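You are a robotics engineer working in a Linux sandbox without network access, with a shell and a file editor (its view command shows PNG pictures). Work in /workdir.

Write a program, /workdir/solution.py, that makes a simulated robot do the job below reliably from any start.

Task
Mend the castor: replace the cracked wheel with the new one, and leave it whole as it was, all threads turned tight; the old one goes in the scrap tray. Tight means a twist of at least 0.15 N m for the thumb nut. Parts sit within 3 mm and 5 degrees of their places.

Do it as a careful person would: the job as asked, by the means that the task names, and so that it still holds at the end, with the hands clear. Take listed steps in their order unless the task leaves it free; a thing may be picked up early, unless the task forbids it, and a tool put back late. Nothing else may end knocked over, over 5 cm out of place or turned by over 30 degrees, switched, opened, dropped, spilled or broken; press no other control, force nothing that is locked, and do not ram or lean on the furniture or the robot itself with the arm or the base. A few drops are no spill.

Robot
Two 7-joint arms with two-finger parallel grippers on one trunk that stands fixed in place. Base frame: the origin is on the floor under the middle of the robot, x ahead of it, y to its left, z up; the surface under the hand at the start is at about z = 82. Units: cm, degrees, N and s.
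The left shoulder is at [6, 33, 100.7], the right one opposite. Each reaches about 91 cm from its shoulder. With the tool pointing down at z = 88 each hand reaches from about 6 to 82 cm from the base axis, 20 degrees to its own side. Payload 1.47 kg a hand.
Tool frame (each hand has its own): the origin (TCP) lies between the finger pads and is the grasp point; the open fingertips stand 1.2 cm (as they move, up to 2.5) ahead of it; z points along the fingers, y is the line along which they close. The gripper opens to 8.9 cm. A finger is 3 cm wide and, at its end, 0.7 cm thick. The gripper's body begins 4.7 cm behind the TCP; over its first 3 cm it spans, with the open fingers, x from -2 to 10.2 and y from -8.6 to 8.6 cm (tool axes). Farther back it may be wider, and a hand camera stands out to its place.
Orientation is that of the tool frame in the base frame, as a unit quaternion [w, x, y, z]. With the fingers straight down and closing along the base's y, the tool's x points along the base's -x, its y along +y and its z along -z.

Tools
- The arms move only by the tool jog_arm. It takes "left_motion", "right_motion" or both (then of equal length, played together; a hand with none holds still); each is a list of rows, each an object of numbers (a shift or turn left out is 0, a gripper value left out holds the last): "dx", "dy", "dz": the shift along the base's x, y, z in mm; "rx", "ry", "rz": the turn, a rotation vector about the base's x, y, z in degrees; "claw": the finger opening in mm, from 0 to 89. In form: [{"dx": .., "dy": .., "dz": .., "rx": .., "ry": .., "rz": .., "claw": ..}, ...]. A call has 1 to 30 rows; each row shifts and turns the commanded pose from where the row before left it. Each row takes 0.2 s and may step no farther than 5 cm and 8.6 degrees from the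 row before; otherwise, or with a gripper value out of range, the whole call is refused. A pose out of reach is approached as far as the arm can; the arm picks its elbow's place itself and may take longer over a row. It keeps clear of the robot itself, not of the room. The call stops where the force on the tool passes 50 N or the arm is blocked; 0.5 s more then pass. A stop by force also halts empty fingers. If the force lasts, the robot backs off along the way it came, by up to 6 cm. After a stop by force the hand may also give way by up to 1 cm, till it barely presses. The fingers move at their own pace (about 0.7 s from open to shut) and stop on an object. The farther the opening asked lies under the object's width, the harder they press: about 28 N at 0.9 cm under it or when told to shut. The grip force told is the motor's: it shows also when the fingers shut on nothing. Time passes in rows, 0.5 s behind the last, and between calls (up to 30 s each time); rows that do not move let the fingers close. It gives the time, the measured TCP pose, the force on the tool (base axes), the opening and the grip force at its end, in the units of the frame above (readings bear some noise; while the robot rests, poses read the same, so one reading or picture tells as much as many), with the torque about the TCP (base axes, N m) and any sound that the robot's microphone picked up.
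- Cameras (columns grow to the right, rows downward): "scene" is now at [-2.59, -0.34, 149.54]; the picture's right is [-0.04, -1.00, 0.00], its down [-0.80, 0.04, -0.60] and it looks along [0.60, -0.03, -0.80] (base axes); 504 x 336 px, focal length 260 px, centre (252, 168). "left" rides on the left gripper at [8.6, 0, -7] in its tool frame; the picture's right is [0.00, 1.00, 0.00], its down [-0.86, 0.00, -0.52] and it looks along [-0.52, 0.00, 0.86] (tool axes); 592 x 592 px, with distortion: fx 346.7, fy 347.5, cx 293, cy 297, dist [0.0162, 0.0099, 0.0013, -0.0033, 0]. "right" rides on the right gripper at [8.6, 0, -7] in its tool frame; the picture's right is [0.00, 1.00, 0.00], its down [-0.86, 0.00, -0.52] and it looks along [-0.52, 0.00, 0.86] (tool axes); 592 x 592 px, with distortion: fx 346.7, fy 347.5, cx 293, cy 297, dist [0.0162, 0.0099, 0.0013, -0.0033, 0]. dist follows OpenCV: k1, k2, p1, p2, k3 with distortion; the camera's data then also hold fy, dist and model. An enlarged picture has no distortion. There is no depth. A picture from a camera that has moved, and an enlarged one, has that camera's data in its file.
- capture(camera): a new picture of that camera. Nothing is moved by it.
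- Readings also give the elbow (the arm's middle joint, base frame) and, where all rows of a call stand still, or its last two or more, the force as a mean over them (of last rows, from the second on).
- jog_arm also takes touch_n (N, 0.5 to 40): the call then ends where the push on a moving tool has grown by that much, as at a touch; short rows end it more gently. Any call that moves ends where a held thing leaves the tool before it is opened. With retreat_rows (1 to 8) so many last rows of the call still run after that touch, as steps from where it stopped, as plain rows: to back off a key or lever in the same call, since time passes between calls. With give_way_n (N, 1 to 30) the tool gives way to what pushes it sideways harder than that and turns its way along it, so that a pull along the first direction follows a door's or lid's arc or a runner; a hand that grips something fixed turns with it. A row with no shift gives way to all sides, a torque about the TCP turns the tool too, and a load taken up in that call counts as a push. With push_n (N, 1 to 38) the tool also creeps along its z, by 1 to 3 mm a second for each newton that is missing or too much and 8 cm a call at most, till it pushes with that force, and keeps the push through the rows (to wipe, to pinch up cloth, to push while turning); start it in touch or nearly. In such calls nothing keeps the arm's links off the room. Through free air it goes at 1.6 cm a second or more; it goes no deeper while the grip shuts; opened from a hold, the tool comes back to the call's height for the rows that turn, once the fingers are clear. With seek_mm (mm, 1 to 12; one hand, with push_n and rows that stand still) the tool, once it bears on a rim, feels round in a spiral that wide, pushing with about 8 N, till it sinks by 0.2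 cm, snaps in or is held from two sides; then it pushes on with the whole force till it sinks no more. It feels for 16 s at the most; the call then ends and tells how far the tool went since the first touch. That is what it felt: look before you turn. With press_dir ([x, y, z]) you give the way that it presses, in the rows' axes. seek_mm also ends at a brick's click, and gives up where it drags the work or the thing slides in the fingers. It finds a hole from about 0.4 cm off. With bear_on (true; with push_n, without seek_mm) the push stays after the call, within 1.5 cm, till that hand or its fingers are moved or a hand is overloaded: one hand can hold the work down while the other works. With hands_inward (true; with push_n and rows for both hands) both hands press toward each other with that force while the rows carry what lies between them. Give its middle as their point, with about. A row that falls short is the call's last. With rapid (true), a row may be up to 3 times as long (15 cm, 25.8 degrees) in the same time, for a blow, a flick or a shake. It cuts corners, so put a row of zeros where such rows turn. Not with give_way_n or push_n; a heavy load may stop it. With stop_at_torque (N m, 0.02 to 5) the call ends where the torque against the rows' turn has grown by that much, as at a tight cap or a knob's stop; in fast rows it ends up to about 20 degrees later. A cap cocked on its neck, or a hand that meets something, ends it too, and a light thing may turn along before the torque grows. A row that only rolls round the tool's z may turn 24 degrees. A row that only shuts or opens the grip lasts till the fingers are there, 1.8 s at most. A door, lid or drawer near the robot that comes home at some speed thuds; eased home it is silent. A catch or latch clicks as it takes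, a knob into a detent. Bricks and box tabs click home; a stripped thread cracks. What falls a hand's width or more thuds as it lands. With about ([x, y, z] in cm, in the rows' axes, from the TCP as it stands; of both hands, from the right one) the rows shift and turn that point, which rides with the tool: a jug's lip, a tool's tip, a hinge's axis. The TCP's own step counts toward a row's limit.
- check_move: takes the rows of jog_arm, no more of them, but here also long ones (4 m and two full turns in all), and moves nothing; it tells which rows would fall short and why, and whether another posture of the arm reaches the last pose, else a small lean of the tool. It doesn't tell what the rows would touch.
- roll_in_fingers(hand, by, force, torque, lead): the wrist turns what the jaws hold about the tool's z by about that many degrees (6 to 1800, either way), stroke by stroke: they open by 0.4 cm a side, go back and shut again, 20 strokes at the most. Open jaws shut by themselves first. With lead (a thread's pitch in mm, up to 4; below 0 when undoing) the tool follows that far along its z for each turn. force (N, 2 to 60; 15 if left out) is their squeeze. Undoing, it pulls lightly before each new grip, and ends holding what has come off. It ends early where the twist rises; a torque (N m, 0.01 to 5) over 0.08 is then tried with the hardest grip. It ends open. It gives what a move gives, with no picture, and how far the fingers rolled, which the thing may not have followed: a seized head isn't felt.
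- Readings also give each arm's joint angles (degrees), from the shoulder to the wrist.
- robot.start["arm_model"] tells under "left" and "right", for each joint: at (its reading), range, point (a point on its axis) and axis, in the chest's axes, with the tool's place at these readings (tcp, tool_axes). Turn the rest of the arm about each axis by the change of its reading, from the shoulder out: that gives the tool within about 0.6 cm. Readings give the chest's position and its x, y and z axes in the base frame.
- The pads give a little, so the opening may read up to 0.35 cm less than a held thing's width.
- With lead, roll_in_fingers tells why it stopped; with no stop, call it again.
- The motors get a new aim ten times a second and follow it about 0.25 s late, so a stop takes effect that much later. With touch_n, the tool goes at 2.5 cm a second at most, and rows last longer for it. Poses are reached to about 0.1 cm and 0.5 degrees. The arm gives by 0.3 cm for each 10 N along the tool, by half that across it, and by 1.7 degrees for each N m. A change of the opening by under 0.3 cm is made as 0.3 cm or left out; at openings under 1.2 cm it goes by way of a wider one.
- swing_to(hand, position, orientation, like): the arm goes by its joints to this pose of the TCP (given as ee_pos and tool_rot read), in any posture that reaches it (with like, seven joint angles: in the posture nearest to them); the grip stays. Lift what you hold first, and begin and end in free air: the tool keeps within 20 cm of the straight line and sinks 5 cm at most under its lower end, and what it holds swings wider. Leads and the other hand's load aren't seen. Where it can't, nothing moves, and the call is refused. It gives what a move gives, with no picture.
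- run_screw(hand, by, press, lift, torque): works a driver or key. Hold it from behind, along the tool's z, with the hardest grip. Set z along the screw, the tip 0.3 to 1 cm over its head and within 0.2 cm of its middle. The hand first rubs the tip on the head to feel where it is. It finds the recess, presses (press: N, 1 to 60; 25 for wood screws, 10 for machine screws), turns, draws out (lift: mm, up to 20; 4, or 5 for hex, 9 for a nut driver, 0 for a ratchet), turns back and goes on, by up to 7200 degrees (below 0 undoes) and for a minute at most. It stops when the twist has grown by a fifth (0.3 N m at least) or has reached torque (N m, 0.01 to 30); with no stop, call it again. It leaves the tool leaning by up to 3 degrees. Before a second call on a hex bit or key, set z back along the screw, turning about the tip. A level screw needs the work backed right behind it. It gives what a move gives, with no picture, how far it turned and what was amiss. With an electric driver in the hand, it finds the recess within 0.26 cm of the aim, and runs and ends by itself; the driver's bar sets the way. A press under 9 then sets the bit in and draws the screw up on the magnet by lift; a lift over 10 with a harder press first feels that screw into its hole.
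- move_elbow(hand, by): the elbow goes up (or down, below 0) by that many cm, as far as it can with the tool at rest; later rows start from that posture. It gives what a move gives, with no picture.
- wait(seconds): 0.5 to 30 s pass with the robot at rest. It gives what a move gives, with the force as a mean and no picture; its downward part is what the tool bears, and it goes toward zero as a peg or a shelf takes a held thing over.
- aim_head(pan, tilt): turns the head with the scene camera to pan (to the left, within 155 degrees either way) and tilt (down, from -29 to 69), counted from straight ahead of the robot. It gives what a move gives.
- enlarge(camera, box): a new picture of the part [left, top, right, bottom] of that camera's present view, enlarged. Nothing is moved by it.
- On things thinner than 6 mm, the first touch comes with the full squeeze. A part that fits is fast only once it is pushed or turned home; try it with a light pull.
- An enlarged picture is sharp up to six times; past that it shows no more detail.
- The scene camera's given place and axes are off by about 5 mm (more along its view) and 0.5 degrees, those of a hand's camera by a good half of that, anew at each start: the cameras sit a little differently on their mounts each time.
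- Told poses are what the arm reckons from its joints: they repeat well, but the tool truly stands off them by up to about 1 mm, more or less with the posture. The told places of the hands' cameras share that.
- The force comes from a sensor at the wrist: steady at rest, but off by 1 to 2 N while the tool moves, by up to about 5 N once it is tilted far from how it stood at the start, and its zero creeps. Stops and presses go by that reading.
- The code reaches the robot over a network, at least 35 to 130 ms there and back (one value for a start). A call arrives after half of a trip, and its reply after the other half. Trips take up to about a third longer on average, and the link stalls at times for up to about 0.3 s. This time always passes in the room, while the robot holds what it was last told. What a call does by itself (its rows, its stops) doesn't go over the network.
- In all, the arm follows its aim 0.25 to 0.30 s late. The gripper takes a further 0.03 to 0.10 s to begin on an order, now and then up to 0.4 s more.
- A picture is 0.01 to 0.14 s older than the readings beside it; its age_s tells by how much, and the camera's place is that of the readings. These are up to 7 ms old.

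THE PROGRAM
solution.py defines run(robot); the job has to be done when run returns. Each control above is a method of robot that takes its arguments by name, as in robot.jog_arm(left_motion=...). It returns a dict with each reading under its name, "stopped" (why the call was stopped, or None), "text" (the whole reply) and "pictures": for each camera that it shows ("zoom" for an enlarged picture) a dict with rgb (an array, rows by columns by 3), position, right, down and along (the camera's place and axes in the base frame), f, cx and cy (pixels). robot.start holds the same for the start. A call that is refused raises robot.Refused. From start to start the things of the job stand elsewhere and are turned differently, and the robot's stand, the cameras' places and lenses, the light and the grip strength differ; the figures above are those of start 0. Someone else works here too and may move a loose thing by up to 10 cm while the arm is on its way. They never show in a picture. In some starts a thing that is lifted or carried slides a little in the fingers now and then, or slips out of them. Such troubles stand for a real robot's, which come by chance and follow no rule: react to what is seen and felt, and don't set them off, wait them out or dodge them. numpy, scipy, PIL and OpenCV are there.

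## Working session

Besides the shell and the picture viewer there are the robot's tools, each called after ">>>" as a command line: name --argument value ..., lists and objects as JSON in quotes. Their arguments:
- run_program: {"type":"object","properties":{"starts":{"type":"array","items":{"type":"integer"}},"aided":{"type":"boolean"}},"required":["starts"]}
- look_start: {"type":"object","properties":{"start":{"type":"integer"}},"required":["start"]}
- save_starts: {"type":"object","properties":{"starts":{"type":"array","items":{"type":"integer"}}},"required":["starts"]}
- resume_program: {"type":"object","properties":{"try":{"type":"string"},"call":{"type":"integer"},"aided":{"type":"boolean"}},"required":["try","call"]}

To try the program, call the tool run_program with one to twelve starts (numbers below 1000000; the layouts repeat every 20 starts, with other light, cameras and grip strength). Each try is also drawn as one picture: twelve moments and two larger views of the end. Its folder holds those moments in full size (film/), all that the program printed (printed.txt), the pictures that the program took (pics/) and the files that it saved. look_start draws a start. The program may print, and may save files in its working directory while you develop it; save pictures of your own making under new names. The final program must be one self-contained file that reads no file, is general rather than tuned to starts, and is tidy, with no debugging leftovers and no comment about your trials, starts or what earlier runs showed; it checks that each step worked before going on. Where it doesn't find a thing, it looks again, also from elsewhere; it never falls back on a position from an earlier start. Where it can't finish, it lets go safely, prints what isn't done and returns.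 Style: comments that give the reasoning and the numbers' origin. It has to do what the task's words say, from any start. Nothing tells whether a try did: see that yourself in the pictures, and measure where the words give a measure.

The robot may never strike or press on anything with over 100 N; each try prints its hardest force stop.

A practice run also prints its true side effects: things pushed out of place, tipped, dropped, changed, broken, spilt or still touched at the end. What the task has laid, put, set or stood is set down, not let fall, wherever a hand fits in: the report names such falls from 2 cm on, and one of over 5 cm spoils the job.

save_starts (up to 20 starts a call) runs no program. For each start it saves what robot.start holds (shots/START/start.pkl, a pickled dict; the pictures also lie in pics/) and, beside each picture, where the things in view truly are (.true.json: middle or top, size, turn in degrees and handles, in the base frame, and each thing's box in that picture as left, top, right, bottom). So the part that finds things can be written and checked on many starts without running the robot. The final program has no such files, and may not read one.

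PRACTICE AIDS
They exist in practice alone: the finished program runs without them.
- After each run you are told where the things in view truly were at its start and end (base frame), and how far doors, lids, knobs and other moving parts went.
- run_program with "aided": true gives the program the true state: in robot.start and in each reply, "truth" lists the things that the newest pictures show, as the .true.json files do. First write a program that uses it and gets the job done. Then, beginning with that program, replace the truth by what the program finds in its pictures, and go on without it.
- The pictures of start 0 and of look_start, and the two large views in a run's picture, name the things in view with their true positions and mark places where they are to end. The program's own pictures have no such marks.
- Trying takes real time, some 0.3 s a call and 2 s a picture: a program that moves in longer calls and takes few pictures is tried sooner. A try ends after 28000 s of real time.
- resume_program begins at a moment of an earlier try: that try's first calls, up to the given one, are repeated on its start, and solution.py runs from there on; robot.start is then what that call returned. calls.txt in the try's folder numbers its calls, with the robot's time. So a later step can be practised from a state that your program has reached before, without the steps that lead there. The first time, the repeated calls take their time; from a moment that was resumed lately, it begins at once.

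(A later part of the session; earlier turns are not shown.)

>>> run_program --starts '[40,41,42,43,44,45,46,57,58,49,50,51]' --aided true

```text
start 40: the program ran to its end; ended at 1046 s after 322 calls; force stops 0; side effects: none; picture: runs/036_start40/film.png
truly, at the start (base frame, cm): wheel middle [52.7, -17.8, 83.1], turned -7.0 degrees; black cover plate middle [49.7, 2.0, 87.3], turned -90.0 degrees; thumb nut middle [48.0, 2.0, 88.5], turned -90.0 degrees; cracked wheel middle [48.0, 2.0, 85.8], turned -90.0 degrees; scrap top [48.0, 20.0, 82.4], turned -90.0 degrees; scrap tray middle [48.0, 20.0, 83.2], turned -90.0 degrees; castor housing middle [49.0, 2.0, 85.4], turned -90.0 degrees; sponge middle [63.0, -10.0, 83.6]; silver binder clip arm middle [63.9, -22.3, 83.4], turned to -0.0 degrees (shut 0.0, open 30.0); black binder clip arm middle [62.1, -29.8, 83.4], turned to -0.0 degrees (shut 0.0, open 30.0); pen pot middle [63.0, 6.0, 86.9], turned 90.0 degrees; silver binder clip middle [64.0, -23.2, 82.7], turned -170.0 degrees; black binder clip middle [61.3, -30.1, 82.7], turned 110.0 degrees
truly, at the end (base frame, cm): wheel middle [47.9, 1.9, 85.8], turned -10.0 degrees; black cover plate middle [49.6, 2.0, 87.3], turned -89.0 degrees; thumb nut middle [47.8, 1.9, 88.5], turned 29.0 degrees; cracked wheel middle [48.0, 20.1, 83.5], turned -89.0 degrees; scrap top [48.0, 20.0, 82.4], turned -90.0 degrees; scrap tray middle [48.0, 20.0, 83.2], turned -90.0 degrees
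truly, parts that move: silver binder clip arm turns from 0 (shut) to 30 (open) degrees: -0 at the start, -0 to -0 on the way, -0 at the end; black binder clip arm turns from 0 (shut) to 30 (open) degrees: -0 at the start, -0 to -0 on the way, -0 at the end; sharpener crank turns from 0 (shut) to 360 (open) degrees: 0 at the start, 0 to 0 on the way, 0 at the end
2x thumb nut is not between the fingers. | 1x right hand fell short (stopped in row 13 ( | 1x thumb nut has moved. DONE 7 
END robot time 1045.7 calls 322 pics 81 cpu 152

start 41: the program ran to its end; ended at 794 s after 247 calls; force stops 0; side effects: none; picture: runs/036_start41/film.png
truly, at the start (base frame, cm): wheel middle [41.5, -6.3, 83.1], turned 150.0 degrees; black cover plate middle [39.7, 7.0, 87.3], turned -90.0 degrees; thumb nut middle [38.0, 7.0, 88.5], turned -90.0 degrees; cracked wheel middle [38.0, 7.0, 85.8], turned -90.0 degrees; scrap top [38.0, 25.0, 82.4], turned -90.0 degrees; scrap tray middle [38.0, 25.0, 83.2], turned -90.0 degrees; sponge middle [53.0, -5.0, 83.6]; castor housing middle [39.0, 7.0, 85.4], turned -90.0 degrees; sharpener crank middle [63.0, 32.6, 93.2], turned to 0.0 degrees (shut 0.0, open 360.0); silver binder clip arm middle [53.9, -17.3, 83.4], turned to -0.0 degrees (shut 0.0, open 30.0); silver binder clip middle [54.0, -18.2, 82.7], turned -170.0 degrees; black binder clip arm middle [52.1, -24.7, 83.4], turned to -0.0 degrees (shut 0.0, open 30.0); pen pot middle [53.0, 11.0, 86.9], turned 90.0 degrees; black binder clip middle [51.3, -25.0, 82.7], turned 110.0 degrees; white marking chalk middle [62.8, -15.1, 82.3], turned 115.0 degrees; masking tape middle [55.0, -35.0, 83.2], turned 90.0 degrees
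truly, at the end (base frame, cm): wheel middle [37.8, 7.2, 85.8], turned 149.0 degrees; black cover plate middle [39.5, 7.1, 87.3], turned -91.0 degrees; thumb nut middle [37.8, 7.1, 88.5], turned 109.0 degrees; cracked wheel middle [38.0, 25.0, 83.5], turned -91.0 degrees; scrap top [38.0, 25.0, 82.4], turned -90.0 degrees; scrap tray middle [38.0, 25.0, 83.2], turned -90.0 degrees; masking tape middle [55.0, -35.0, 83.2], turned 90.0 degrees; black binder clip arm middle [52.1, -24.7, 83.4], turned to -0.0 degrees (shut 0.0, open 30.0); sharpener crank middle [63.0, 32.6, 93.2], turned to 0.0 degrees (shut 0.0, open 360.0); black binder clip middle [51.3, -25.0, 82.7], turned 110.0 degrees; black pattern weight middle [57.0, -52.0, 84.7], turned 90.0 degrees
truly, parts that move: sharpener crank turns from 0 (shut) to 360 (open) degrees: 0 at the start, 0 to 0 on the way, 0 at the end; silver binder clip arm turns from 0 (shut) to 30 (open) degrees: -0 at the start, -0 to -0 on the way, -0 at the end; black binder clip arm turns from 0 (shut) to 30 (open) degrees: -0 at the start, -0 to -0 on the way, -0 at the end
1x new wheel has moved. | 1x thumb nut is not between the fingers. DONE 7 
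END robot time 793.7 calls 247 pics 56 cpu 67

start 42: the program ran to its end; ended at 722 s after 197 calls; force stops 0; side effects: none; picture: runs/036_start42/film.png
truly, at the start (base frame, cm): wheel middle [46.6, -28.0, 83.1], turned -57.0 degrees; black cover plate middle [44.8, -13.0, 87.3], turned -90.0 degrees; thumb nut middle [43.0, -13.0, 88.5], turned -90.0 degrees; cracked wheel middle [43.0, -13.0, 85.8], turned -90.0 degrees; scrap top [43.0, 5.0, 82.4], turned -90.0 degrees; scrap tray middle [43.0, 5.0, 83.2], turned -90.0 degrees; castor housing middle [44.0, -13.0, 85.4], turned -90.0 degrees; pen pot middle [58.0, -9.0, 86.9], turned 90.0 degrees; sponge middle [58.0, -25.0, 83.6]; sharpener crank middle [68.0, 12.6, 93.2], turned to 0.0 degrees (shut 0.0, open 360.0); silver binder clip arm middle [58.9, -37.3, 83.4], turned to -0.0 degrees (shut 0.0, open 30.0); silver binder clip middle [59.0, -38.2, 82.7], turned -170.0 degrees; black binder clip arm middle [57.1, -44.7, 83.4], turned to -0.0 degrees (shut 0.0, open 30.0); black binder clip middle [56.4, -45.0, 82.7], turned 110.0 degrees; white marking chalk middle [67.8, -35.1, 82.3], turned 115.0 degrees; masking tape middle [60.0, -55.0, 83.2], turned 90.0 degrees
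truly, at the end (base frame, cm): wheel middle [43.0, -13.0, 85.8], turned -57.0 degrees; black cover plate middle [44.7, -12.9, 87.3], turned -91.0 degrees; thumb nut middle [43.0, -13.0, 88.5], turned -180.0 degrees; cracked wheel middle [42.9, 5.0, 83.5], turned -91.0 degrees; scrap top [43.0, 5.0, 82.4], turned -90.0 degrees; black binder clip arm middle [57.1, -44.7, 83.4], turned to -0.0 degrees (shut 0.0, open 30.0); black binder clip middle [56.4, -45.0, 82.7], turned 110.0 degrees; silver binder clip arm middle [58.9, -37.3, 83.4], turned to -0.0 degrees (shut 0.0, open 30.0); castor housing middle [44.0, -13.0, 85.4], turned -90.0 degrees; silver binder clip middle [59.0, -38.2, 82.7], turned -170.0 degrees
truly, parts that move: sharpener crank turns from 0 (shut) to 360 (open) degrees: 0 at the start, 0 to 0 on the way, 0 at the end; silver binder clip arm turns from 0 (shut) to 30 (open) degrees: -0 at the start, -0 to -0 on the way, -0 at the end; black binder clip arm turns from 0 (shut) to 30 (open) degrees: -0 at the start, -0 to -0 on the way, -0 at the end
 DONE 7 
END robot time 722.2 calls 197 pics 42 cpu 41

start 43: the program ran to its end; ended at 852 s after 241 calls; force stops 0; side effects: none; picture: runs/036_start43/film.png
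truly, at the start (base frame, cm): wheel middle [42.1, -21.3, 83.1], turned -107.0 degrees; black cover plate middle [49.8, -8.0, 87.3], turned -90.0 degrees; thumb nut middle [48.0, -8.0, 88.5], turned -90.0 degrees; cracked wheel middle [48.0, -8.0, 85.8], turned -90.0 degrees; scrap top [48.0, 10.0, 82.4], turned -90.0 degrees; scrap tray middle [48.0, 10.0, 83.2], turned -90.0 degrees; castor housing middle [49.0, -8.0, 85.4], turned -90.0 degrees; pen pot middle [63.0, -4.0, 86.9], turned 90.0 degrees; sharpener crank middle [73.0, 17.6, 93.2], turned to 0.0 degrees (shut 0.0, open 360.0); sponge middle [63.0, -20.0, 83.6]
truly, at the end (base frame, cm): wheel middle [47.6, -8.3, 85.8], turned -107.0 degrees; black cover plate middle [49.4, -8.2, 87.3], turned -89.0 degrees; thumb nut middle [47.6, -8.3, 88.5], turned -104.0 degrees; cracked wheel middle [48.1, 10.0, 83.5], turned -90.0 degrees; scrap top [48.0, 10.0, 82.4], turned -90.0 degrees
truly, parts that move: sharpener crank turns from 0 (shut) to 360 (open) degrees: 0 at the start, 0 to 0 on the way, 0 at the end; silver binder clip arm turns from 0 (shut) to 30 (open) degrees: -0 at the start, -0 to -0 on the way, -0 at the end; black binder clip arm turns from 0 (shut) to 30 (open) degrees: -0 at the start, -0 to -0 on the way, -0 at the end
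1x cover plate is not between the fingers. DONE 7 
END robot time 852.4 calls 241 pics 59 cpu 126

start 44: the program ran to its end; ended at 709 s after 196 calls; force stops 0; side effects: none; picture: runs/036_start44/film.png
truly, at the start (base frame, cm): wheel middle [57.9, -14.7, 83.1], turned 29.0 degrees; black cover plate middle [54.7, -3.0, 87.3], turned -90.0 degrees; thumb nut middle [53.0, -3.0, 88.5], turned -90.0 degrees; cracked wheel middle [53.0, -3.0, 85.8], turned -90.0 degrees; scrap top [53.0, 15.0, 82.4], turned -90.0 degrees; scrap tray middle [53.0, 15.0, 83.2], turned -90.0 degrees; castor housing middle [54.0, -3.0, 85.4], turned -90.0 degrees; pen pot middle [68.0, 1.0, 86.9], turned 90.0 degrees; sponge middle [68.0, -15.0, 83.6]
truly, at the end (base frame, cm): wheel middle [52.9, -3.1, 85.8], turned 30.0 degrees; black cover plate middle [54.7, -3.1, 87.3], turned -89.0 degrees; thumb nut middle [52.9, -3.2, 88.5], turned -96.0 degrees; cracked wheel middle [52.9, 15.1, 83.5], turned -90.0 degrees; scrap top [53.0, 15.0, 82.4], turned -90.0 degrees
truly, parts that move: silver binder clip arm turns from 0 (shut) to 30 (open) degrees: -0 at the start, -0 to -0 on the way, -0 at the end; black binder clip arm turns from 0 (shut) to 30 (open) degrees: -0 at the start, -0 to -0 on the way, -0 at the end; sharpener crank turns from 0 (shut) to 360 (open) degrees: 0 at the start, 0 to 0 on the way, 0 at the end
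 DONE 7 
END robot time 708.8 calls 196 pics 42 cpu 42

start 45: the program ran to its end; ended at 709 s after 198 calls; force stops 0; side effects: none; picture: runs/036_start45/film.png
truly, at the start (base frame, cm): wheel middle [37.7, -17.3, 83.1], turned -180.0 degrees; black cover plate middle [39.7, -3.0, 87.3], turned -90.0 degrees; thumb nut middle [38.0, -3.0, 88.5], turned -90.0 degrees; cracked wheel middle [38.0, -3.0, 85.8], turned -90.0 degrees; scrap top [38.0, 15.0, 82.4], turned -90.0 degrees; scrap tray middle [38.0, 15.0, 83.2], turned -90.0 degrees; castor housing middle [39.0, -3.0, 85.4], turned -90.0 degrees; pen pot middle [53.0, 1.0, 86.9], turned 90.0 degrees; sharpener crank middle [63.0, 22.6, 93.2], turned to 0.0 degrees (shut 0.0, open 360.0); sponge middle [53.0, -15.0, 83.6]; silver binder clip arm middle [53.9, -27.3, 83.4], turned to -0.0 degrees (shut 0.0, open 30.0); silver binder clip middle [54.0, -28.2, 82.7], turned -170.0 degrees; black binder clip arm middle [52.1, -34.7, 83.4], turned to -0.0 degrees (shut 0.0, open 30.0); black binder clip middle [51.3, -35.0, 82.7], turned 110.0 degrees; white marking chalk middle [62.8, -25.1, 82.3], turned 115.0 degrees; masking tape middle [55.0, -45.0, 83.2], turned 90.0 degrees
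truly, at the end (base frame, cm): wheel middle [38.0, -3.0, 85.8], turned 175.0 degrees; black cover plate middle [39.7, -3.0, 87.3], turned -90.0 degrees; thumb nut middle [37.9, -3.0, 88.5], turned 109.0 degrees; cracked wheel middle [38.0, 15.0, 83.5], turned -91.0 degrees; scrap top [38.0, 15.0, 82.4], turned -90.0 degrees; black binder clip arm middle [52.1, -34.7, 83.4], turned to -0.0 degrees (shut 0.0, open 30.0); black binder clip middle [51.3, -35.0, 82.7], turned 110.0 degrees; scrap tray middle [38.0, 15.0, 83.2], turned -90.0 degrees; masking tape middle [55.0, -45.0, 83.2], turned 90.0 degrees; silver binder clip arm middle [53.9, -27.3, 83.4], turned to -0.0 degrees (shut 0.0, open 30.0); silver binder clip middle [54.0, -28.2, 82.7], turned -170.0 degrees
truly, parts that move: sharpener crank turns from 0 (shut) to 360 (open) degrees: 0 at the start, 0 to 0 on the way, 0 at the end; silver binder clip arm turns from 0 (shut) to 30 (open) degrees: -0 at the start, -0 to -0 on the way, -0 at the end; black binder clip arm turns from 0 (shut) to 30 (open) degrees: -0 at the start, -0 to -0 on the way, -0 at the end
 DONE 7 
END robot time 708.7 calls 198 pics 42 cpu 38

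start 46: the program ran to its end; ended at 720 s after 209 calls; force stops 0; side effects: none; picture: runs/036_start46/film.png
truly, at the start (base frame, cm): wheel middle [46.0, -22.5, 83.1], turned 34.0 degrees; black cover plate middle [44.7, -3.0, 87.3], turned -90.0 degrees; thumb nut middle [43.0, -3.0, 88.5], turned -90.0 degrees; cracked wheel middle [43.0, -3.0, 85.8], turned -90.0 degrees; scrap top [43.0, 15.0, 82.4], turned -90.0 degrees; scrap tray middle [43.0, 15.0, 83.2], turned -90.0 degrees; castor housing middle [44.0, -3.0, 85.4], turned -90.0 degrees; pen pot middle [58.0, 1.0, 86.9], turned 90.0 degrees; sharpener crank middle [68.0, 22.6, 93.2], turned to 0.0 degrees (shut 0.0, open 360.0); sponge middle [58.0, -15.0, 83.6]; silver binder clip arm middle [58.9, -27.3, 83.4], turned to -0.0 degrees (shut 0.0, open 30.0); silver binder clip middle [59.0, -28.2, 82.7], turned -170.0 degrees; black binder clip arm middle [57.1, -34.7, 83.4], turned to -0.0 degrees (shut 0.0, open 30.0)
truly, at the end (base frame, cm): wheel middle [42.9, -3.1, 85.8], turned 34.0 degrees; black cover plate middle [44.7, -3.1, 87.3], turned -89.0 degrees; thumb nut middle [42.9, -3.1, 88.5], turned 95.0 degrees; cracked wheel middle [43.0, 15.0, 83.5], turned -89.0 degrees; scrap top [43.0, 15.0, 82.4], turned -90.0 degrees; scrap tray middle [43.0, 15.0, 83.2], turned -90.0 degrees; black binder clip arm middle [57.1, -34.7, 83.4], turned to -0.0 degrees (shut 0.0, open 30.0); black binder clip middle [56.3, -35.0, 82.7], turned 110.0 degrees; masking tape middle [60.0, -45.0, 83.2], turned 90.0 degrees
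truly, parts that move: sharpener crank turns from 0 (shut) to 360 (open) degrees: 0 at the start, 0 to 0 on the way, 0 at the end; silver binder clip arm turns from 0 (shut) to 30 (open) degrees: -0 at the start, -0 to -0 on the way, -0 at the end; black binder clip arm turns from 0 (shut) to 30 (open) degrees: -0 at the start, -0 to -0 on the way, -0 at the end
 DONE 7 
END robot time 719.5 calls 209 pics 44 cpu 41

start 57: the program ran to its end; ended at 703 s after 212 calls; force stops 0; side effects: none; picture: runs/036_start57/film.png
truly, at the start (base frame, cm): wheel middle [48.2, -9.9, 83.1], turned -44.0 degrees; black cover plate middle [49.7, 2.0, 87.3], turned -90.0 degrees; thumb nut middle [48.0, 2.0, 88.5], turned -90.0 degrees; cracked wheel middle [48.0, 2.0, 85.8], turned -90.0 degrees; scrap top [48.0, 20.0, 82.4], turned -90.0 degrees; scrap tray middle [48.0, 20.0, 83.2], turned -90.0 degrees; castor housing middle [49.0, 2.0, 85.4], turned -90.0 degrees; sharpener crank middle [73.0, 27.6, 93.2], turned to 0.0 degrees (shut 0.0, open 360.0); pen pot middle [63.0, 6.0, 86.9], turned 90.0 degrees; sponge middle [63.0, -10.0, 83.6]; silver binder clip arm middle [63.9, -22.3, 83.4], turned to -0.0 degrees (shut 0.0, open 30.0); silver binder clip middle [64.0, -23.1, 82.7], turned -170.0 degrees; black binder clip arm middle [62.1, -29.7, 83.4], turned to -0.0 degrees (shut 0.0, open 30.0); black binder clip middle [61.3, -30.0, 82.7], turned 110.0 degrees
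truly, at the end (base frame, cm): wheel middle [48.0, 2.1, 85.8], turned -43.0 degrees; black cover plate middle [49.8, 2.1, 87.3], turned -90.0 degrees; thumb nut middle [47.9, 2.1, 88.5], turned 160.0 degrees; cracked wheel middle [48.0, 20.1, 83.5], turned -90.0 degrees; scrap top [48.0, 20.0, 82.4], turned -90.0 degrees; scrap tray middle [48.0, 20.0, 83.2], turned -90.0 degrees
truly, parts that move: sharpener crank turns from 0 (shut) to 360 (open) degrees: 0 at the start, 0 to 0 on the way, 0 at the end; silver binder clip arm turns from 0 (shut) to 30 (open) degrees: -0 at the start, -0 to -0 on the way, -0 at the end; black binder clip arm turns from 0 (shut) to 30 (open) degrees: -0 at the start, -0 to -0 on the way, -0 at the end
 DONE 7 
END robot time 702.8 calls 212 pics 44 cpu 42

start 58: the program ran to its end; ended at 762 s after 244 calls; force stops 0; side effects: none; picture: runs/036_start58/film.png
truly, at the start (base frame, cm): wheel middle [57.7, -13.6, 83.1], turned 106.0 degrees; black cover plate middle [55.0, 1.2, 87.3], turned -45.0 degrees; thumb nut middle [53.7, 0.0, 88.5], turned -45.0 degrees; cracked wheel middle [53.7, 0.0, 85.8], turned -45.0 degrees; scrap top [41.0, 12.7, 82.4], turned -45.0 degrees; scrap tray middle [41.0, 12.7, 83.2], turned -45.0 degrees; sharpener crank middle [53.3, 35.8, 93.2], turned to 0.0 degrees (shut 0.0, open 360.0); castor housing middle [54.4, 0.7, 85.4], turned -45.0 degrees; pen pot middle [61.5, 13.4, 86.9], turned 135.0 degrees
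truly, at the end (base frame, cm): wheel middle [53.7, 0.0, 85.8], turned 104.0 degrees; black cover plate middle [54.9, 1.3, 87.3], turned -45.0 degrees; thumb nut middle [53.7, 0.0, 88.5], turned 150.0 degrees; cracked wheel middle [41.1, 12.7, 83.5], turned -44.0 degrees; scrap top [41.0, 12.7, 82.4], turned -45.0 degrees; sharpener crank middle [53.3, 35.8, 93.2], turned to 0.0 degrees (shut 0.0, open 360.0); scrap tray middle [41.0, 12.7, 83.2], turned -45.0 degrees
truly, parts that move: sharpener crank turns from 0 (shut) to 360 (open) degrees: 0 at the start, 0 to 0 on the way, 0 at the end; silver binder clip arm turns from 0 (shut) to 30 (open) degrees: -0 at the start, -0 to -0 on the way, -0 at the end; black binder clip arm turns from 0 (shut) to 30 (open) degrees: -0 at the start, -0 to -0 on the way, -0 at the end
1x cover plate has moved. DONE 7 
END robot time 762.1 calls 244 pics 55 cpu 46

start 49: the program ran to its end; ended at 718 s after 211 calls; force stops 0; side effects: none; picture: runs/036_start49/film.png
truly, at the start (base frame, cm): wheel middle [40.2, -31.2, 83.1], turned -85.0 degrees; black cover plate middle [44.8, -8.0, 87.3], turned -90.0 degrees; thumb nut middle [43.0, -8.0, 88.5], turned -90.0 degrees; cracked wheel middle [43.0, -8.0, 85.8], turned -90.0 degrees; scrap top [43.0, 10.0, 82.4], turned -90.0 degrees; scrap tray middle [43.0, 10.0, 83.2], turned -90.0 degrees; castor housing middle [44.0, -8.0, 85.4], turned -90.0 degrees; pen pot middle [58.0, -4.0, 86.9], turned 90.0 degrees; sharpener crank middle [68.0, 17.6, 93.2], turned to 0.0 degrees (shut 0.0, open 360.0); sponge middle [58.0, -20.0, 83.6]; silver binder clip arm middle [58.9, -32.3, 83.4], turned to -0.0 degrees (shut 0.0, open 30.0); silver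 binder clip middle [59.0, -33.2, 82.7], turned -170.0 degrees; black binder clip arm middle [57.1, -39.7, 83.4], turned to -0.0 degrees (shut 0.0, open 30.0); black binder clip middle [56.3, -40.0, 82.7], turned 110.0 degrees
truly, at the end (base frame, cm): wheel middle [42.9, -8.0, 85.8], turned -86.0 degrees; black cover plate middle [44.7, -8.0, 87.3], turned -89.0 degrees; thumb nut middle [42.9, -8.0, 88.5], turned 81.0 degrees; cracked wheel middle [42.9, 10.0, 83.5], turned -90.0 degrees; scrap top [43.0, 10.0, 82.4], turned -90.0 degrees; black binder clip arm middle [57.1, -39.7, 83.4], turned to -0.0 degrees (shut 0.0, open 30.0); black binder clip middle [56.3, -40.0, 82.7], turned 110.0 degrees; silver binder clip arm middle [58.9, -32.3, 83.4], turned to -0.0 degrees (shut 0.0, open 30.0)
truly, parts that move: sharpener crank turns from 0 (shut) to 360 (open) degrees: 0 at the start, 0 to 0 on the way, 0 at the end; silver binder clip arm turns from 0 (shut) to 30 (open) degrees: -0 at the start, -0 to -0 on the way, -0 at the end; black binder clip arm turns from 0 (shut) to 30 (open) degrees: -0 at the start, -0 to -0 on the way, -0 at the end
1x cover plate has moved. DONE 7 
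END robot time 717.6 calls 211 pics 46 cpu 41

start 50: the program ran to its end; ended at 698 s after 210 calls; force stops 0; side effects: none; picture: runs/036_start50/film.png
truly, at the start (base frame, cm): wheel middle [41.3, -10.1, 83.1], turned -27.0 degrees; black cover plate middle [39.7, 2.0, 87.3], turned -90.0 degrees; thumb nut middle [38.0, 2.0, 88.5], turned -90.0 degrees; cracked wheel middle [38.0, 2.0, 85.8], turned -90.0 degrees; scrap top [38.0, 20.0, 82.4], turned -90.0 degrees; scrap tray middle [38.0, 20.0, 83.2], turned -90.0 degrees; castor housing middle [39.0, 2.0, 85.4], turned -90.0 degrees; pen pot middle [53.0, 6.0, 86.9], turned 90.0 degrees; sharpener crank middle [63.0, 27.6, 93.2], turned to 0.0 degrees (shut 0.0, open 360.0); sponge middle [53.0, -10.0, 83.6]; silver binder clip arm middle [53.9, -22.3, 83.4], turned to -0.0 degrees (shut 0.0, open 30.0); silver binder clip middle [54.0, -23.2, 82.7], turned -170.0 degrees; black binder clip arm middle [52.1, -29.7, 83.4], turned to -0.0 degrees (shut 0.0, open 30.0); black binder clip middle [51.3, -30.0, 82.7], turned 110.0 degrees; white marking chalk middle [62.8, -20.1, 82.3], turned 115.0 degrees
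truly, at the end (base frame, cm): wheel middle [38.0, 2.1, 85.8], turned -29.0 degrees; black cover plate middle [39.8, 2.0, 87.3], turned -90.0 degrees; thumb nut middle [38.0, 2.1, 88.5], turned 114.0 degrees; cracked wheel middle [38.0, 20.0, 83.5], turned -85.0 degrees; scrap top [38.0, 20.0, 82.4], turned -90.0 degrees; scrap tray middle [38.0, 20.0, 83.2], turned -90.0 degrees; black binder clip arm middle [52.1, -29.7, 83.4], turned to -0.0 degrees (shut 0.0, open 30.0); masking tape middle [55.0, -40.0, 83.2], turned 90.0 degrees; black binder clip middle [51.3, -30.0, 82.7], turned 110.0 degrees; sharpener crank middle [63.0, 27.6, 93.2], turned to 0.0 degrees (shut 0.0, open 360.0); silver binder clip arm middle [53.9, -22.3, 83.4], turned to -0.0 degrees (shut 0.0, open 30.0); silver binder clip middle [54.0, -23.2, 82.7], turned -170.0 degrees
truly, parts that move: sharpener crank turns from 0 (shut) to 360 (open) degrees: 0 at the start, 0 to 0 on the way, 0 at the end; silver binder clip arm turns from 0 (shut) to 30 (open) degrees: -0 at the start, -0 to -0 on the way, -0 at the end; black binder clip arm turns from 0 (shut) to 30 (open) degrees: -0 at the start, -0 to -0 on the way, -0 at the end
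 DONE 7 
END robot time 697.8 calls 210 pics 44 cpu 38

start 51: the program ran to its end; ended at 838 s after 244 calls; force stops 0; side effects: none; picture: runs/036_start51/film.png
truly, at the start (base frame, cm): wheel middle [46.4, -29.5, 83.1], turned 138.0 degrees; black cover plate middle [54.7, -3.0, 87.3], turned -90.0 degrees; thumb nut middle [53.0, -3.0, 88.5], turned -90.0 degrees; cracked wheel middle [53.0, -3.0, 85.8], turned -90.0 degrees; scrap top [53.0, 15.0, 82.4], turned -90.0 degrees; scrap tray middle [53.0, 15.0, 83.2], turned -90.0 degrees; castor housing middle [54.0, -3.0, 85.4], turned -90.0 degrees; pen pot middle [68.0, 1.0, 86.9], turned 90.0 degrees
truly, at the end (base frame, cm): wheel middle [52.9, -3.1, 85.8], turned 140.0 degrees; black cover plate middle [54.8, -3.0, 87.3], turned -90.0 degrees; thumb nut middle [53.0, -3.1, 88.5], turned 68.0 degrees; cracked wheel middle [53.0, 15.0, 83.5], turned -89.0 degrees; scrap top [53.0, 15.0, 82.4], turned -90.0 degrees
truly, parts that move: silver binder clip arm turns from 0 (shut) to 30 (open) degrees: -0 at the start, -0 to -0 on the way, -0 at the end; black binder clip arm turns from 0 (shut) to 30 (open) degrees: -0 at the start, -0 to -0 on the way, -0 at the end; sharpener crank turns from 0 (shut) to 360 (open) degrees: 0 at the start, 0 to 0 on the way, 0 at the end
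1x cover plate has moved. | 1x thumb nut is not between the fingers. DONE 7 
END robot time 838.4 calls 244 pics 56 cpu 82
```

```bash
cd /workdir; cp -r src src_v3; cat drift.py; python3 drift.py 36; python3 stats.py 36 | cut -c1-200
```

```text
import re,sys,glob,numpy as np
for f in sorted(sum([glob.glob(f'runs/{int(r):03d}_*/log.txt') for r in sys.argv[1:]],[])):
    last=None; ev=[]; out=[]; first=None
    for l in open(f):
        m=re.match(r'  find castor \[level\] v\[(\d+)\] n\d+: (\[.*?\]) h(\S+)',l)
        if m and int(m[1])>9:
            p=np.r_[eval(m[2])[:2],float(m[3])]; first=p if first is None else first
            if last is not None and (np.hypot(*(p-last)[:2])>0.075 or abs(p-last)[2]>0.6): out.append(f"{'+'.join(ev)}{(p-last).round(2).tolist()}")
            last=p; ev=[]
        elif ' roll ' in l: ev.append('undo' if "'by': -" in l else 'TIGHT' if 'asked' in l else 'run')
        elif 'seek_mm' in l: ev.append('seek')
        elif l.startswith('> grip'): ev.append('grip'+l[10:13])
    print(f[5:16],(last-first).round(2),' '.join(out))
036_start40 [-0.15 -0.06  0.6 ] seek[-0.14, -0.08, 0.8]
036_start41 [-0.23  0.11 -0.8 ] seek[-0.18, 0.03, -0.4]
036_start42 [-0.08  0.03 -0.2 ] 
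036_start43 [-0.39 -0.3   1.4 ] undo[-0.06, -0.05, 0.3] undo[-0.07, -0.04, 0.3] seek[-0.28, -0.21, 1.1]
036_start44 [-0.13 -0.15  1.2 ] undo[-0.03, -0.08, 0.5]
036_start45 [-0.05 -0.04  0.4 ] griprac+gripew [0.1, 0.0, 0.1]
036_start46 [-0.1  -0.09  0.7 ] 
036_start49 [-0.08 -0.02  0.2 ] 
036_start50 [-0.03  0.04 -0.3 ] [0.08, 0.01, 0.0]
036_start51 [-0.04 -0.07  0.6 ] undo[-0.02, -0.08, 0.5]
036_start57 [-0.01  0.09 -0.5 ] 
036_start58 [-0.06  0.03 -0.4 ] 
castor    None  n 65 none 0 s med 0.78 low 0.68@36_40:20 0.69@36_51:16 | mean [0.01 0.01 0.08] sd [0.23 0.2  0.42 0.24] worst [ 0.39 -0.5  -0.56]@36_49:16
castor    level n263 none 0 s med 0.85 low 0.76@36_42:42 0.76@36_43:42 | mean [0.03 0.   0.  ] sd [0.05 0.07 0.   0.32] worst [ 0.19 -0.11 -0.  ]@36_44:95
castor    scene n 12 none 0 s med 0.60 low 0.47@36_58:4 0.56@36_43:4 | mean [ 1.8  -1.11  0.  ] sd [0. 0. 0. 0.] worst [ 1.8  -1.11  0.  ]@36_42:4
cover pla free  n  4 none 0 s med 0.87 low 0.77@36_43:91 0.85@36_43:85 | mean [ 0.   -0.08 -0.04] sd [0.02 0.04 0.04 0.07] worst [-0.02 -0.11 -0.08]@36_43:116
cover pla hand  n 12 none 0 s med 0.86 low 0.83@36_42:142 0.83@36_44:142 | mean [-0.01 -0.02  0.04] sd [0.06 0.06 0.03 0.4 ] worst [-0.12  0.02  0.1 ]@36_57:145
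cover pla level n 42 none 4 s med 0.93 low 0.75@36_51:140 0.88@36_43:104 | mean [ 0.   -0.01  0.  ] sd [0.04 0.07 0.01 0.45] worst [ 0.06 -0.13 -0.  ]@36_49:151
cover pla stud  n 37 none 0 s med 0.71 low 0.64@36_57:77 0.65@36_42:74 | mean [ 0.   -0.01  0.05] sd [0.06 0.06 0.03 0.33] worst [ 0.12 -0.13  0.06]@36_49:164
cover pla wide  n  4 none 0 s med 0.91 low 0.79@36_51:139 0.90@36_58:163 | mean [ 0.09 -0.1   0.  ] sd [0.17 0.1  0.   0.49] worst [ 0.39 -0.24  0.  ]@36_58:161
cracked w hand  n 12 none 0 s med 0.80 low 0.74@36_58:104 0.75@36_43:143 | mean [ 0.01 -0.    0.04] sd [0.07 0.06 0.04 0.  ] worst [ 0.13 -0.12  0.  ]@36_49:102
cracked w level n 24 none 0 s med 0.86 low 0.82@36_40:110 0.82@36_51:110 | mean [ 0.   -0.   -0.01] sd [0.07 0.05 0.   0.  ] worst [ 0.15 -0.09 -0.01]@36_49:111
cracked w stud  n 24 none 0 s med 0.70 low 0.64@36_51:95 0.64@36_57:98 | mean [ 0.01 -0.01 -0.02] sd [0.06 0.07 0.01 0.  ] worst [ 0.18 -0.13 -0.03]@36_44:95
new wheel hand  n 12 none 0 s med 0.86 low 0.83@36_43:164 0.84@36_46:123 | mean [ 0.06 -0.    0.  ] sd [0.07 0.07 0.03 0.  ] worst [ 0.2  -0.13 -0.05]@36_49:125
new wheel level n 26 none 1 s med 0.92 low 0.87@36_45:117 0.88@36_40:117 | mean [ 0.01 -0.01 -0.01] sd [0.05 0.06 0.   0.  ] worst [ 0.08 -0.17 -0.01]@36_44:112
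new wheel scene n 12 none 0 s med 0.70 low 0.64@36_44:4 0.67@36_49:4 | mean [ 0.11 -0.34 -0.01] sd [0.9  0.59 0.   0.  ] worst [ 2.03 -1.46 -0.01]@36_42:4
new wheel stud  n 12 none 0 s med 0.84 low 0.80@36_44:130 0.82@36_42:130 | mean [ 0.03  0.01 -0.06] sd [0.05 0.07 0.03 0.  ] worst [ 0.11 -0.12 -0.11]@36_44:130
new wheel wide  n  1 none 0 s med 0.95 low 0.95@36_41:121 | mean [ 0.15 -0.02 -0.01] sd [0. 0. 0. 0.] worst [ 0.15 -0.02 -0.01]@36_41:121
scrap tra level n 50 none 0 s med 0.93 low 0.69@36_50:104 0.72@36_57:104 | mean [0.03 0.01 0.05] sd [ 0.07  0.06  0.   35.87] worst [ 0.22 -0.11  0.05]@36_49:102
scrap tra scene n 12 none 0 s med 0.82 low 0.65@36_43:4 0.71@36_57:4 | mean [ 0.24 -0.08  0.05] sd [ 0.68  0.32  0.   31.49] worst [ 1.64 -0.07  0.05]@36_58:4
thumb nut free  n 12 none 0 s med 0.71 low 0.55@36_40:189 0.57@36_40:167 | mean [-0.03  0.02 -0.01] sd [0.03 0.02 0.06 0.  ] worst [-0.06 -0.02 -0.09]@36_40:219
thumb nut hand  n 12 none 0 s med 0.80 low 0.72@36_40:276 0.76@36_43:206 | mean [0.02 0.01 0.04] sd [0.05 0.06 0.05 0.  ] worst [ 0.11 -0.12  0.07]@36_49:177
thumb nut level n 45 none 1 s med 0.91 low 0.61@36_40:204 0.67@36_40:182 | mean [-0.02  0.    0.05] sd [0.06 0.05 0.01 0.  ] worst [-0.13 -0.04  0.05]@36_43:195
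thumb nut stud  n146 none 0 s med 0.92 low 0.88@36_42:31 0.88@36_42:192 | mean [ 0.04  0.   -0.06] sd [0.05 0.07 0.03 0.  ] worst [ 0.11 -0.17 -0.08]@36_49:195
thumb nut wide  n  1 none 0 s med 0.69 low 0.69@36_40:235 | mean [-0.07  0.02  0.06] sd [0. 0. 0. 0.] worst [-0.07  0.02  0.06]@36_40:235
```

```bash
cd /workdir; grep -n "Trying\|FACE\|GRIP\|Done\|\[free\]" runs/036_start40/log.txt | cut -c1-190; grep -n -B2 "not between" runs/036_start{40,41,43,51}/log.txt | grep jog | cut -c1-160
```

```text
37:  GRIP 0.02 [48.02, 1.97, 8.42] h-0.1 t0.2 4.5 True
53:  GRIP 0.01 [48.03, 1.97, 8.68] h-0.2 t0.2 4.5 True
69:  GRIP 0.01 [47.97, 1.99, 9.0] h-0.0 t0.2 4.5 True
89:Done: take the thumb nut off.
102:  GRIP 0.01 [49.71, 1.99, 7.34] h-0.3 t0.2 6.7 True
119:Done: take the cover plate off.
134:  GRIP 0.0 [47.98, 2.0, 5.19] h-0.0 t0.0 7.3 True
157:Done: put the cracked wheel in the scrap tray.
168:  GRIP 0.03 [52.62, -17.79, 2.5] h3.7 t0.0 7.3 True
192:Done: fit the new wheel.
203:  GRIP 0.0 [39.6, -10.53, 2.4] h-0.2 t0.0 6.7 True
224:Done: put the cover plate back.
235:  GRIP 0.0 [39.49, 2.03, 2.74] h-0.0 t0.0 4.5 True
242:Trying again: the thumb nut is not between the fingers.
253:  find thumb nut [free] v[167, 169, 171] n59037: [41.35, -4.78, 1.25] h16.2 t91.1 s0.57 22.7s ERR [-0.05, 0.02, -0.05] dyaw 0.0 truetilt 90
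254:  FACE [41.35, -4.78, 1.25] h26.3 t91.1 0.569 other [41.48, -4.93, 1.21] h68.7 t87.8 0.539 true 90
259:  find thumb nut [free] v[173, 175, 177] n1163: [41.38, -4.76, 1.33] h27.9 t90.0 s0.64 0.8s ERR [-0.02, 0.04, 0.03] dyaw 0.0 truetilt 90
260:  FACE [41.38, -4.76, 1.33] h30.5 t90.0 0.517 other [41.52, -4.94, 1.33] h47.4 t90.3 0.439 true 90
268:Trying again: the right hand fell short (stopped in row 13 (right hand): the force on the tool changed by as much as was asked; the commanded pose now lies on the row's line, as far alon
279:  find thumb nut [free] v[189, 191, 193] n62082: [41.37, -4.76, 1.21] h-10.7 t90.6 s0.55 23.4s ERR [-0.03, 0.04, -0.09] dyaw 0.0 truetilt 90
280:  FACE [41.37, -4.76, 1.21] h4.7 t90.7 0.541 other [41.49, -4.91, 1.14] h61.4 t87.4 0.494 true 90
285:  find thumb nut [free] v[195, 197, 199] n1191: [41.37, -4.78, 1.34] h-18.0 t89.9 s0.63 0.8s ERR [-0.03, 0.02, 0.04] dyaw 0.0 truetilt 90
286:  FACE [41.37, -4.78, 1.34] h-36.0 t90.0 0.502 other [41.51, -4.95, 1.35] h108.2 t90.3 0.46 true 90
294:  GRIP 2.59 [41.75, -5.54, 3.61] h-49.9 t20.5 3.4 False
318:  find thumb nut [free] v[219, 221, 223] n65333: [39.14, -7.22, 0.61] h-53.1 t1.9 s0.70 24.2s ERR [-0.06, -0.02, -0.09] dyaw 0.0 truetilt 0
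319:  FACE [39.14, -7.22, 0.61] h-45.8 t1.4 0.704 other [39.14, -7.22, 0.78] h-19.1 t178.3 0.698 true 0
324:  find thumb nut [free] v[225, 227, 229] n1094: [39.14, -7.22, 0.76] h-16.2 t0.3 s0.85 0.6s ERR [-0.06, -0.02, 0.06] dyaw 0.0 truetilt 0
325:  FACE [39.14, -7.22, 0.76] h-13.7 t0.3 0.693 other [39.14, -7.22, 0.95] h9.2 t179.8 0.642 true 0
334:Trying again: the thumb nut has moved.
348:  GRIP 0.1 [35.4, -3.81, 2.75] h1.3 t0.0 4.5 True
355:Trying again: the thumb nut is not between the fingers.
366:  find thumb nut [free] v[254, 256, 258] n69666: [37.94, -2.58, 0.66] h19.2 t5.2 s0.71 26.6s ERR [-0.06, 0.02, -0.04] dyaw 0.0 truetilt 0
367:  FACE [37.95, -2.58, 0.66] h17.5 t5.4 0.703 other [37.91, -2.59, 0.8] h-56.8 t179.0 0.694 true 0
372:  find thumb nut [free] v[260, 262, 264] n1096: [37.93, -2.55, 0.76] h27.6 t0.5 s0.84 0.7s ERR [-0.07, 0.05, 0.06] dyaw 0.0 truetilt 0
373:  FACE [37.93, -2.55, 0.76] h30.1 t0.6 0.671 other [37.93, -2.56, 0.95] h-38.6 t179.3 0.619 true 0
381:  GRIP 0.0 [37.93, -2.55, 2.75] h0.1 t0.0 4.5 True
414:  GRIP 0.07 [47.91, 1.81, 9.18] h0.9 t0.9 4.5 True
430:  GRIP 0.01 [47.87, 1.89, 8.81] h0.4 t0.1 4.5 True
446:  GRIP 0.01 [47.87, 1.88, 8.44] h0.2 t0.1 4.5 True
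455:Done: screw the thumb nut on tight.
461:Done: see that the cracked wheel is still in the tray.
runs/036_start40/log.txt-241-  #161 t520 jog_ r n30 {'touch_n': 6} [42.16, -3.2, 87.47] h-0.1 t0.1 j7 -133.8 w1.4 g0.1 F[-0.4, 0.0, -0.5] stopped in row 30 (rig
runs/036_start40/log.txt-354-  #248 t741 jog_ r n30 {'touch_n': 6} [38.65, -2.34, 87.34] h1.3 t0.2 j7 -126.4 w1.44 g0.1 F[-0.3, -0.5, -0.3] stopped in row 17 (r
runs/036_start41/log.txt-261-  #175 t500 jog_ l n30 {'touch_n': 6} [29.75, 6.04, 87.44] h-2.2 t0.4 j7 -139.3 w1.44 g0.1 F[0.4, 0.1, 0.2] stopped in row 9 (left 
runs/036_start43/log.txt-108-  #78 t329 jog_ r n30 {'touch_n': 6} [41.8, -3.91, 89.65] h-0.1 t0.2 j7 -139.1 w5.01 g27.9 F[0.2, -0.1, 0.0]  
runs/036_start43/log.txt-109-  #79 t330 jog_ r n18 {'touch_n': 6} [41.26, -3.62, 87.23] h-0.1 t0.3 j7 -137.3 w3.61 g0.1 F[-0.5, 0.1, 0.0] stopped in row 6 (righ
runs/036_start51/log.txt-257-  #172 t536 jog_ r n30 {'touch_n': 6} [44.34, -4.23, 87.52] h-3.4 t0.3 j7 -139.0 w1.44 g0.0 F[0.0, 0.1, -0.3] stopped in row 8 (rig
```

View /workdir/runs/036_start43/film.png

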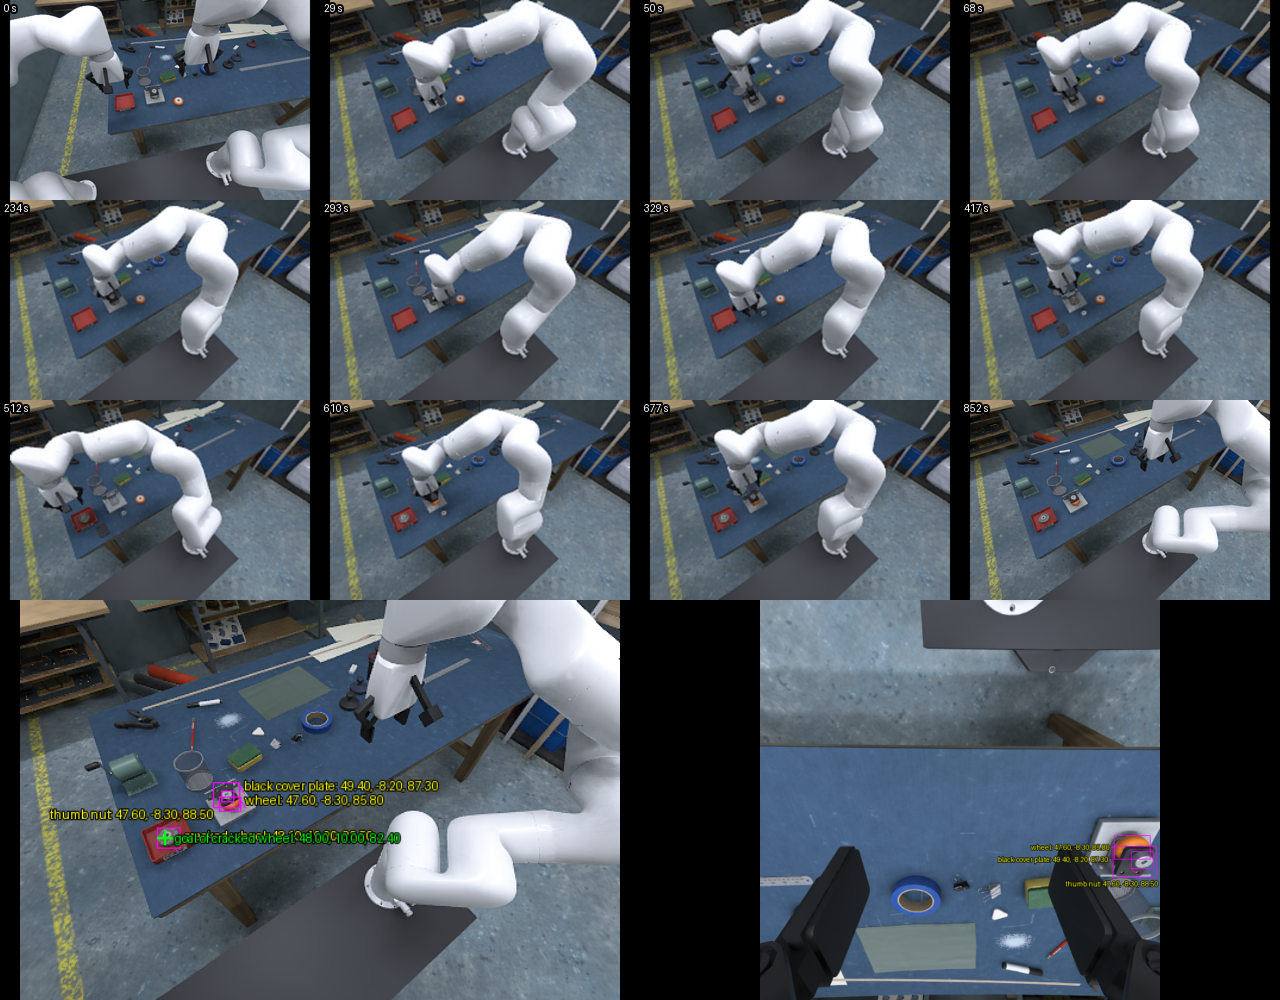

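```bash
cd /workdir; ls runs/036_start43 runs/036_start43/film; for s in 40 41 43; do grep -B6 -A2 "seek_mm" runs/036_start$s/log.txt | cut -c1-260; echo; done
```

```text
runs/036_start43:
calls.txt
film
film.png
finds.pkl
log.txt
pics
plan.png
printed.txt
solution.py

runs/036_start43/film:
00_0s.png
01_29s.png
02_50s.png
03_68s.png
04_234s.png
05_293s.png
06_329s.png
07_417s.png
08_512s.png
09_610s.png
10_677s.png
11_852s.png
> measure_held []
  find thumb nut [hand] v[276] n169: [47.97, 2.06, 8.22] h29.7 t0.2 s0.72 0.1s ERR [-0.03, -0.04, 0.12] dyaw 0.0 truetilt 0
  HELD [ 0.02  0.03 -1.91] [-0.  0.  0.] 29.7
  find castor [level] v[276] n25: [48.06, 1.96, 0.0] h-0.2 t0.0 s0.82 0.3s ERR [0.06, -0.04, 0.0] dyaw -0.2 truetilt 0
  #277 t827 jog_ r n1  [48.06, 1.96, 92.17] h-0.1 t0.2 j7 -159.7 w2.77 g27.8 F[0.0, -0.1, -1.5]  
  #278 t830 jog_ r n15 {'touch_n': 3} [48.03, 1.93, 91.26] h-0.3 t0.3 j7 -159.9 w2.74 g27.5 F[-0.6, 0.5, -1.3] stopped in row 12 (right hand): the force on the tool changed by as much as was asked; the commanded pose now  
  #279 t840 jog_ r n5 {'push_n': 8, 'seek_mm': 3} [47.86, 1.81, 91.21] h0.0 t0.8 j7 -160.0 w2.66 g28.1 F[0.2, 0.9, -0.6] stopped in row 5 (right hand): it sank and bears again, or is held from two sides; the commanded pose is now t 
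       {'stopped': 'stopped in row 5 (right hand): it sank and bears again, or is held from two sides; the commanded pose is now the measured one', 'the right tool went since the first touch': [-0.21, -0.11, 0.0], 'stopped in row 5 (right hand)': 'it sank and 
  #280 t841 jog_ r n1  [47.86, 1.81, 91.21] h0.0 t0.8 j7 -160.0 w4.32 g0.0 F[-0.4, 0.1, -0.6]  

> measure_held []
  find new wheel [hand] v[137] n169: [37.85, 7.04, 8.4] h-0.1 t0.2 s0.88 0.1s ERR [0.05, 0.04, 0.0] dyaw 0.0 truetilt 0
  HELD [ 0.09  0.   -1.35] [-0.1 -0.  -0. ] -0.0
  find castor [level] v[137] n25: [38.06, 7.05, 0.0] h0.1 t0.0 s0.91 0.2s ERR [0.06, 0.05, 0.0] dyaw 0.1 truetilt 0
  #138 t415 jog_ l n1  [37.92, 6.97, 91.99] h-0.2 t0.5 j7 -143.7 w5.42 g27.1 F[0.0, 0.4, -0.5]  
  #139 t418 jog_ l n30 {'touch_n': 3} [38.0, 7.1, 91.15] h0.3 t0.3 j7 -142.8 w5.42 g28.1 F[0.4, -0.5, 0.1] stopped in row 13 (left hand): the force on the tool changed by as much as was asked; the commanded pose now l 
  #140 t424 jog_ l n5 {'push_n': 8, 'seek_mm': 3} [37.92, 7.09, 87.14] h0.3 t0.2 j7 -141.9 w5.42 g27.7 F[0.2, -0.7, 0.2] stopped in row 5 (left hand): it sank and bears again, or is held from two sides; the commanded pose is now th 
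       {'stopped': 'stopped in row 5 (left hand): it sank and bears again, or is held from two sides; the commanded pose is now the measured one', 'the left tool went since the first touch': [-0.09, 0.0, -3.99], 'stopped in row 5 (left hand)': 'it sank and bea
  #141 t425 jog_ l n1  [37.92, 7.09, 87.14] h0.3 t0.2 j7 -141.9 w7.03 g0.1 F[0.2, -0.4, 0.3]  
--
> measure_held []
  find cover plate [hand] v[157] n169: [39.93, 7.1, 7.75] h0.1 t0.5 s0.86 0.1s ERR [0.03, -0.0, 0.05] dyaw 0.1 truetilt 0
  HELD [-0.01  0.02 -1.96] [ 0.4 -0.5 -0. ] 0.2
  find castor [level] v[157] n25: [38.01, 7.05, 0.0] h0.1 t0.0 s0.95 0.2s ERR [0.01, 0.05, 0.0] dyaw 0.1 truetilt 0
  #158 t457 jog_ l n1  [39.73, 7.1, 91.99] h-0.1 t0.6 j7 -144.9 w5.0 g27.6 F[0.2, -0.2, -0.5]  
  #159 t460 jog_ l n30 {'touch_n': 3} [39.8, 7.01, 91.07] h-0.1 t0.6 j7 -144.7 w5.0 g27.5 F[-0.5, 0.0, 0.0] stopped in row 11 (left hand): the force on the tool changed by as much as was asked; the commanded pose now l 
  #160 t479 jog_ l n5 {'push_n': 8, 'seek_mm': 3} [39.48, 7.08, 89.24] h-1.0 t0.4 j7 -144.8 w5.0 g28.2 F[3.1, -0.3, 4.6]  
       {'stopped': None, 'the left tool went since the first touch': [-0.27, 0.1, -0.02]}
  #161 t480 jog_ l n1  [39.48, 7.08, 89.23] h-1.0 t0.4 j7 -144.8 w6.61 g0.1 F[0.3, 0.0, 0.0]  

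> measure_held []
  find cover plate [hand] v[185] n169: [49.5, -8.06, 7.74] h0.3 t0.3 s0.87 0.1s ERR [-0.0, -0.06, 0.04] dyaw -0.7 truetilt 0
  HELD [ 0.01  0.04 -1.99] [-0.  -0.1  0. ] -0.1
  find castor [level] v[185] n25: [47.98, -8.09, 0.0] h0.2 t0.0 s0.93 0.2s ERR [-0.02, -0.09, 0.0] dyaw -0.8 truetilt 0
  #186 t588 jog_ r n1  [49.71, -8.09, 91.95] h0.3 t0.3 j7 -143.4 w5.01 g27.6 F[-0.5, 0.2, 0.0]  
  #187 t593 jog_ r n30 {'touch_n': 3} [49.7, -8.12, 90.1] h0.3 t0.4 j7 -142.7 w5.01 g27.7 F[-0.4, 0.1, 0.2] stopped in row 23 (right hand): the force on the tool changed by as much as was asked; the commanded pose now  
  #188 t610 jog_ r n5 {'push_n': 8, 'seek_mm': 1.5} [49.6, -8.07, 89.36] h-0.3 t0.4 j7 -141.3 w5.01 g27.9 F[-1.8, -3.6, 8.1]  
       {'stopped': None, 'the right tool went since the first touch': [-0.1, 0.0, -0.01]}
  #189 t612 jog_ r n1  [49.6, -8.09, 89.36] h-0.3 t0.4 j7 -141.3 w6.61 g0.1 F[-0.2, -0.4, 0.0]  
--
> measure_held []
  find thumb nut [hand] v[206] n169: [47.98, -8.12, 7.89] h0.2 t0.2 s0.76 0.1s ERR [-0.02, -0.02, 0.09] dyaw 0.0 truetilt 0
  HELD [-0.01  0.02 -2.2 ] [ 0.1 -0.1  0. ] 0.0
  find castor [level] v[206] n25: [47.97, -8.11, 0.0] h-0.2 t0.0 s0.86 0.3s ERR [0.07, -0.02, 0.0] dyaw -0.2 truetilt 0
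  #207 t650 jog_ r n1  [47.96, -8.19, 92.61] h-0.3 t0.1 j7 -144.4 w2.63 g27.4 F[-0.1, 0.0, -0.2]  
  #208 t654 jog_ r n16 {'touch_n': 3} [47.99, -8.1, 91.64] h-0.3 t0.4 j7 -143.3 w2.63 g27.9 F[-0.8, -0.7, -0.2] stopped in row 14 (right hand): the force on the tool changed by as much as was asked; the commanded pose now  
  #209 t671 jog_ r n5 {'push_n': 8, 'seek_mm': 3} [47.62, -8.36, 91.38] h-0.5 t1.1 j7 -143.2 w2.63 g27.8 F[-2.6, -1.8, 8.7]  
       {'stopped': None, 'the right tool went since the first touch': [-0.33, -0.23, -0.1]}
  #210 t672 jog_ r n1  [47.62, -8.36, 91.38] h-0.5 t1.1 j7 -143.3 w4.2 g0.2 F[-0.5, -0.1, 0.0]  
```

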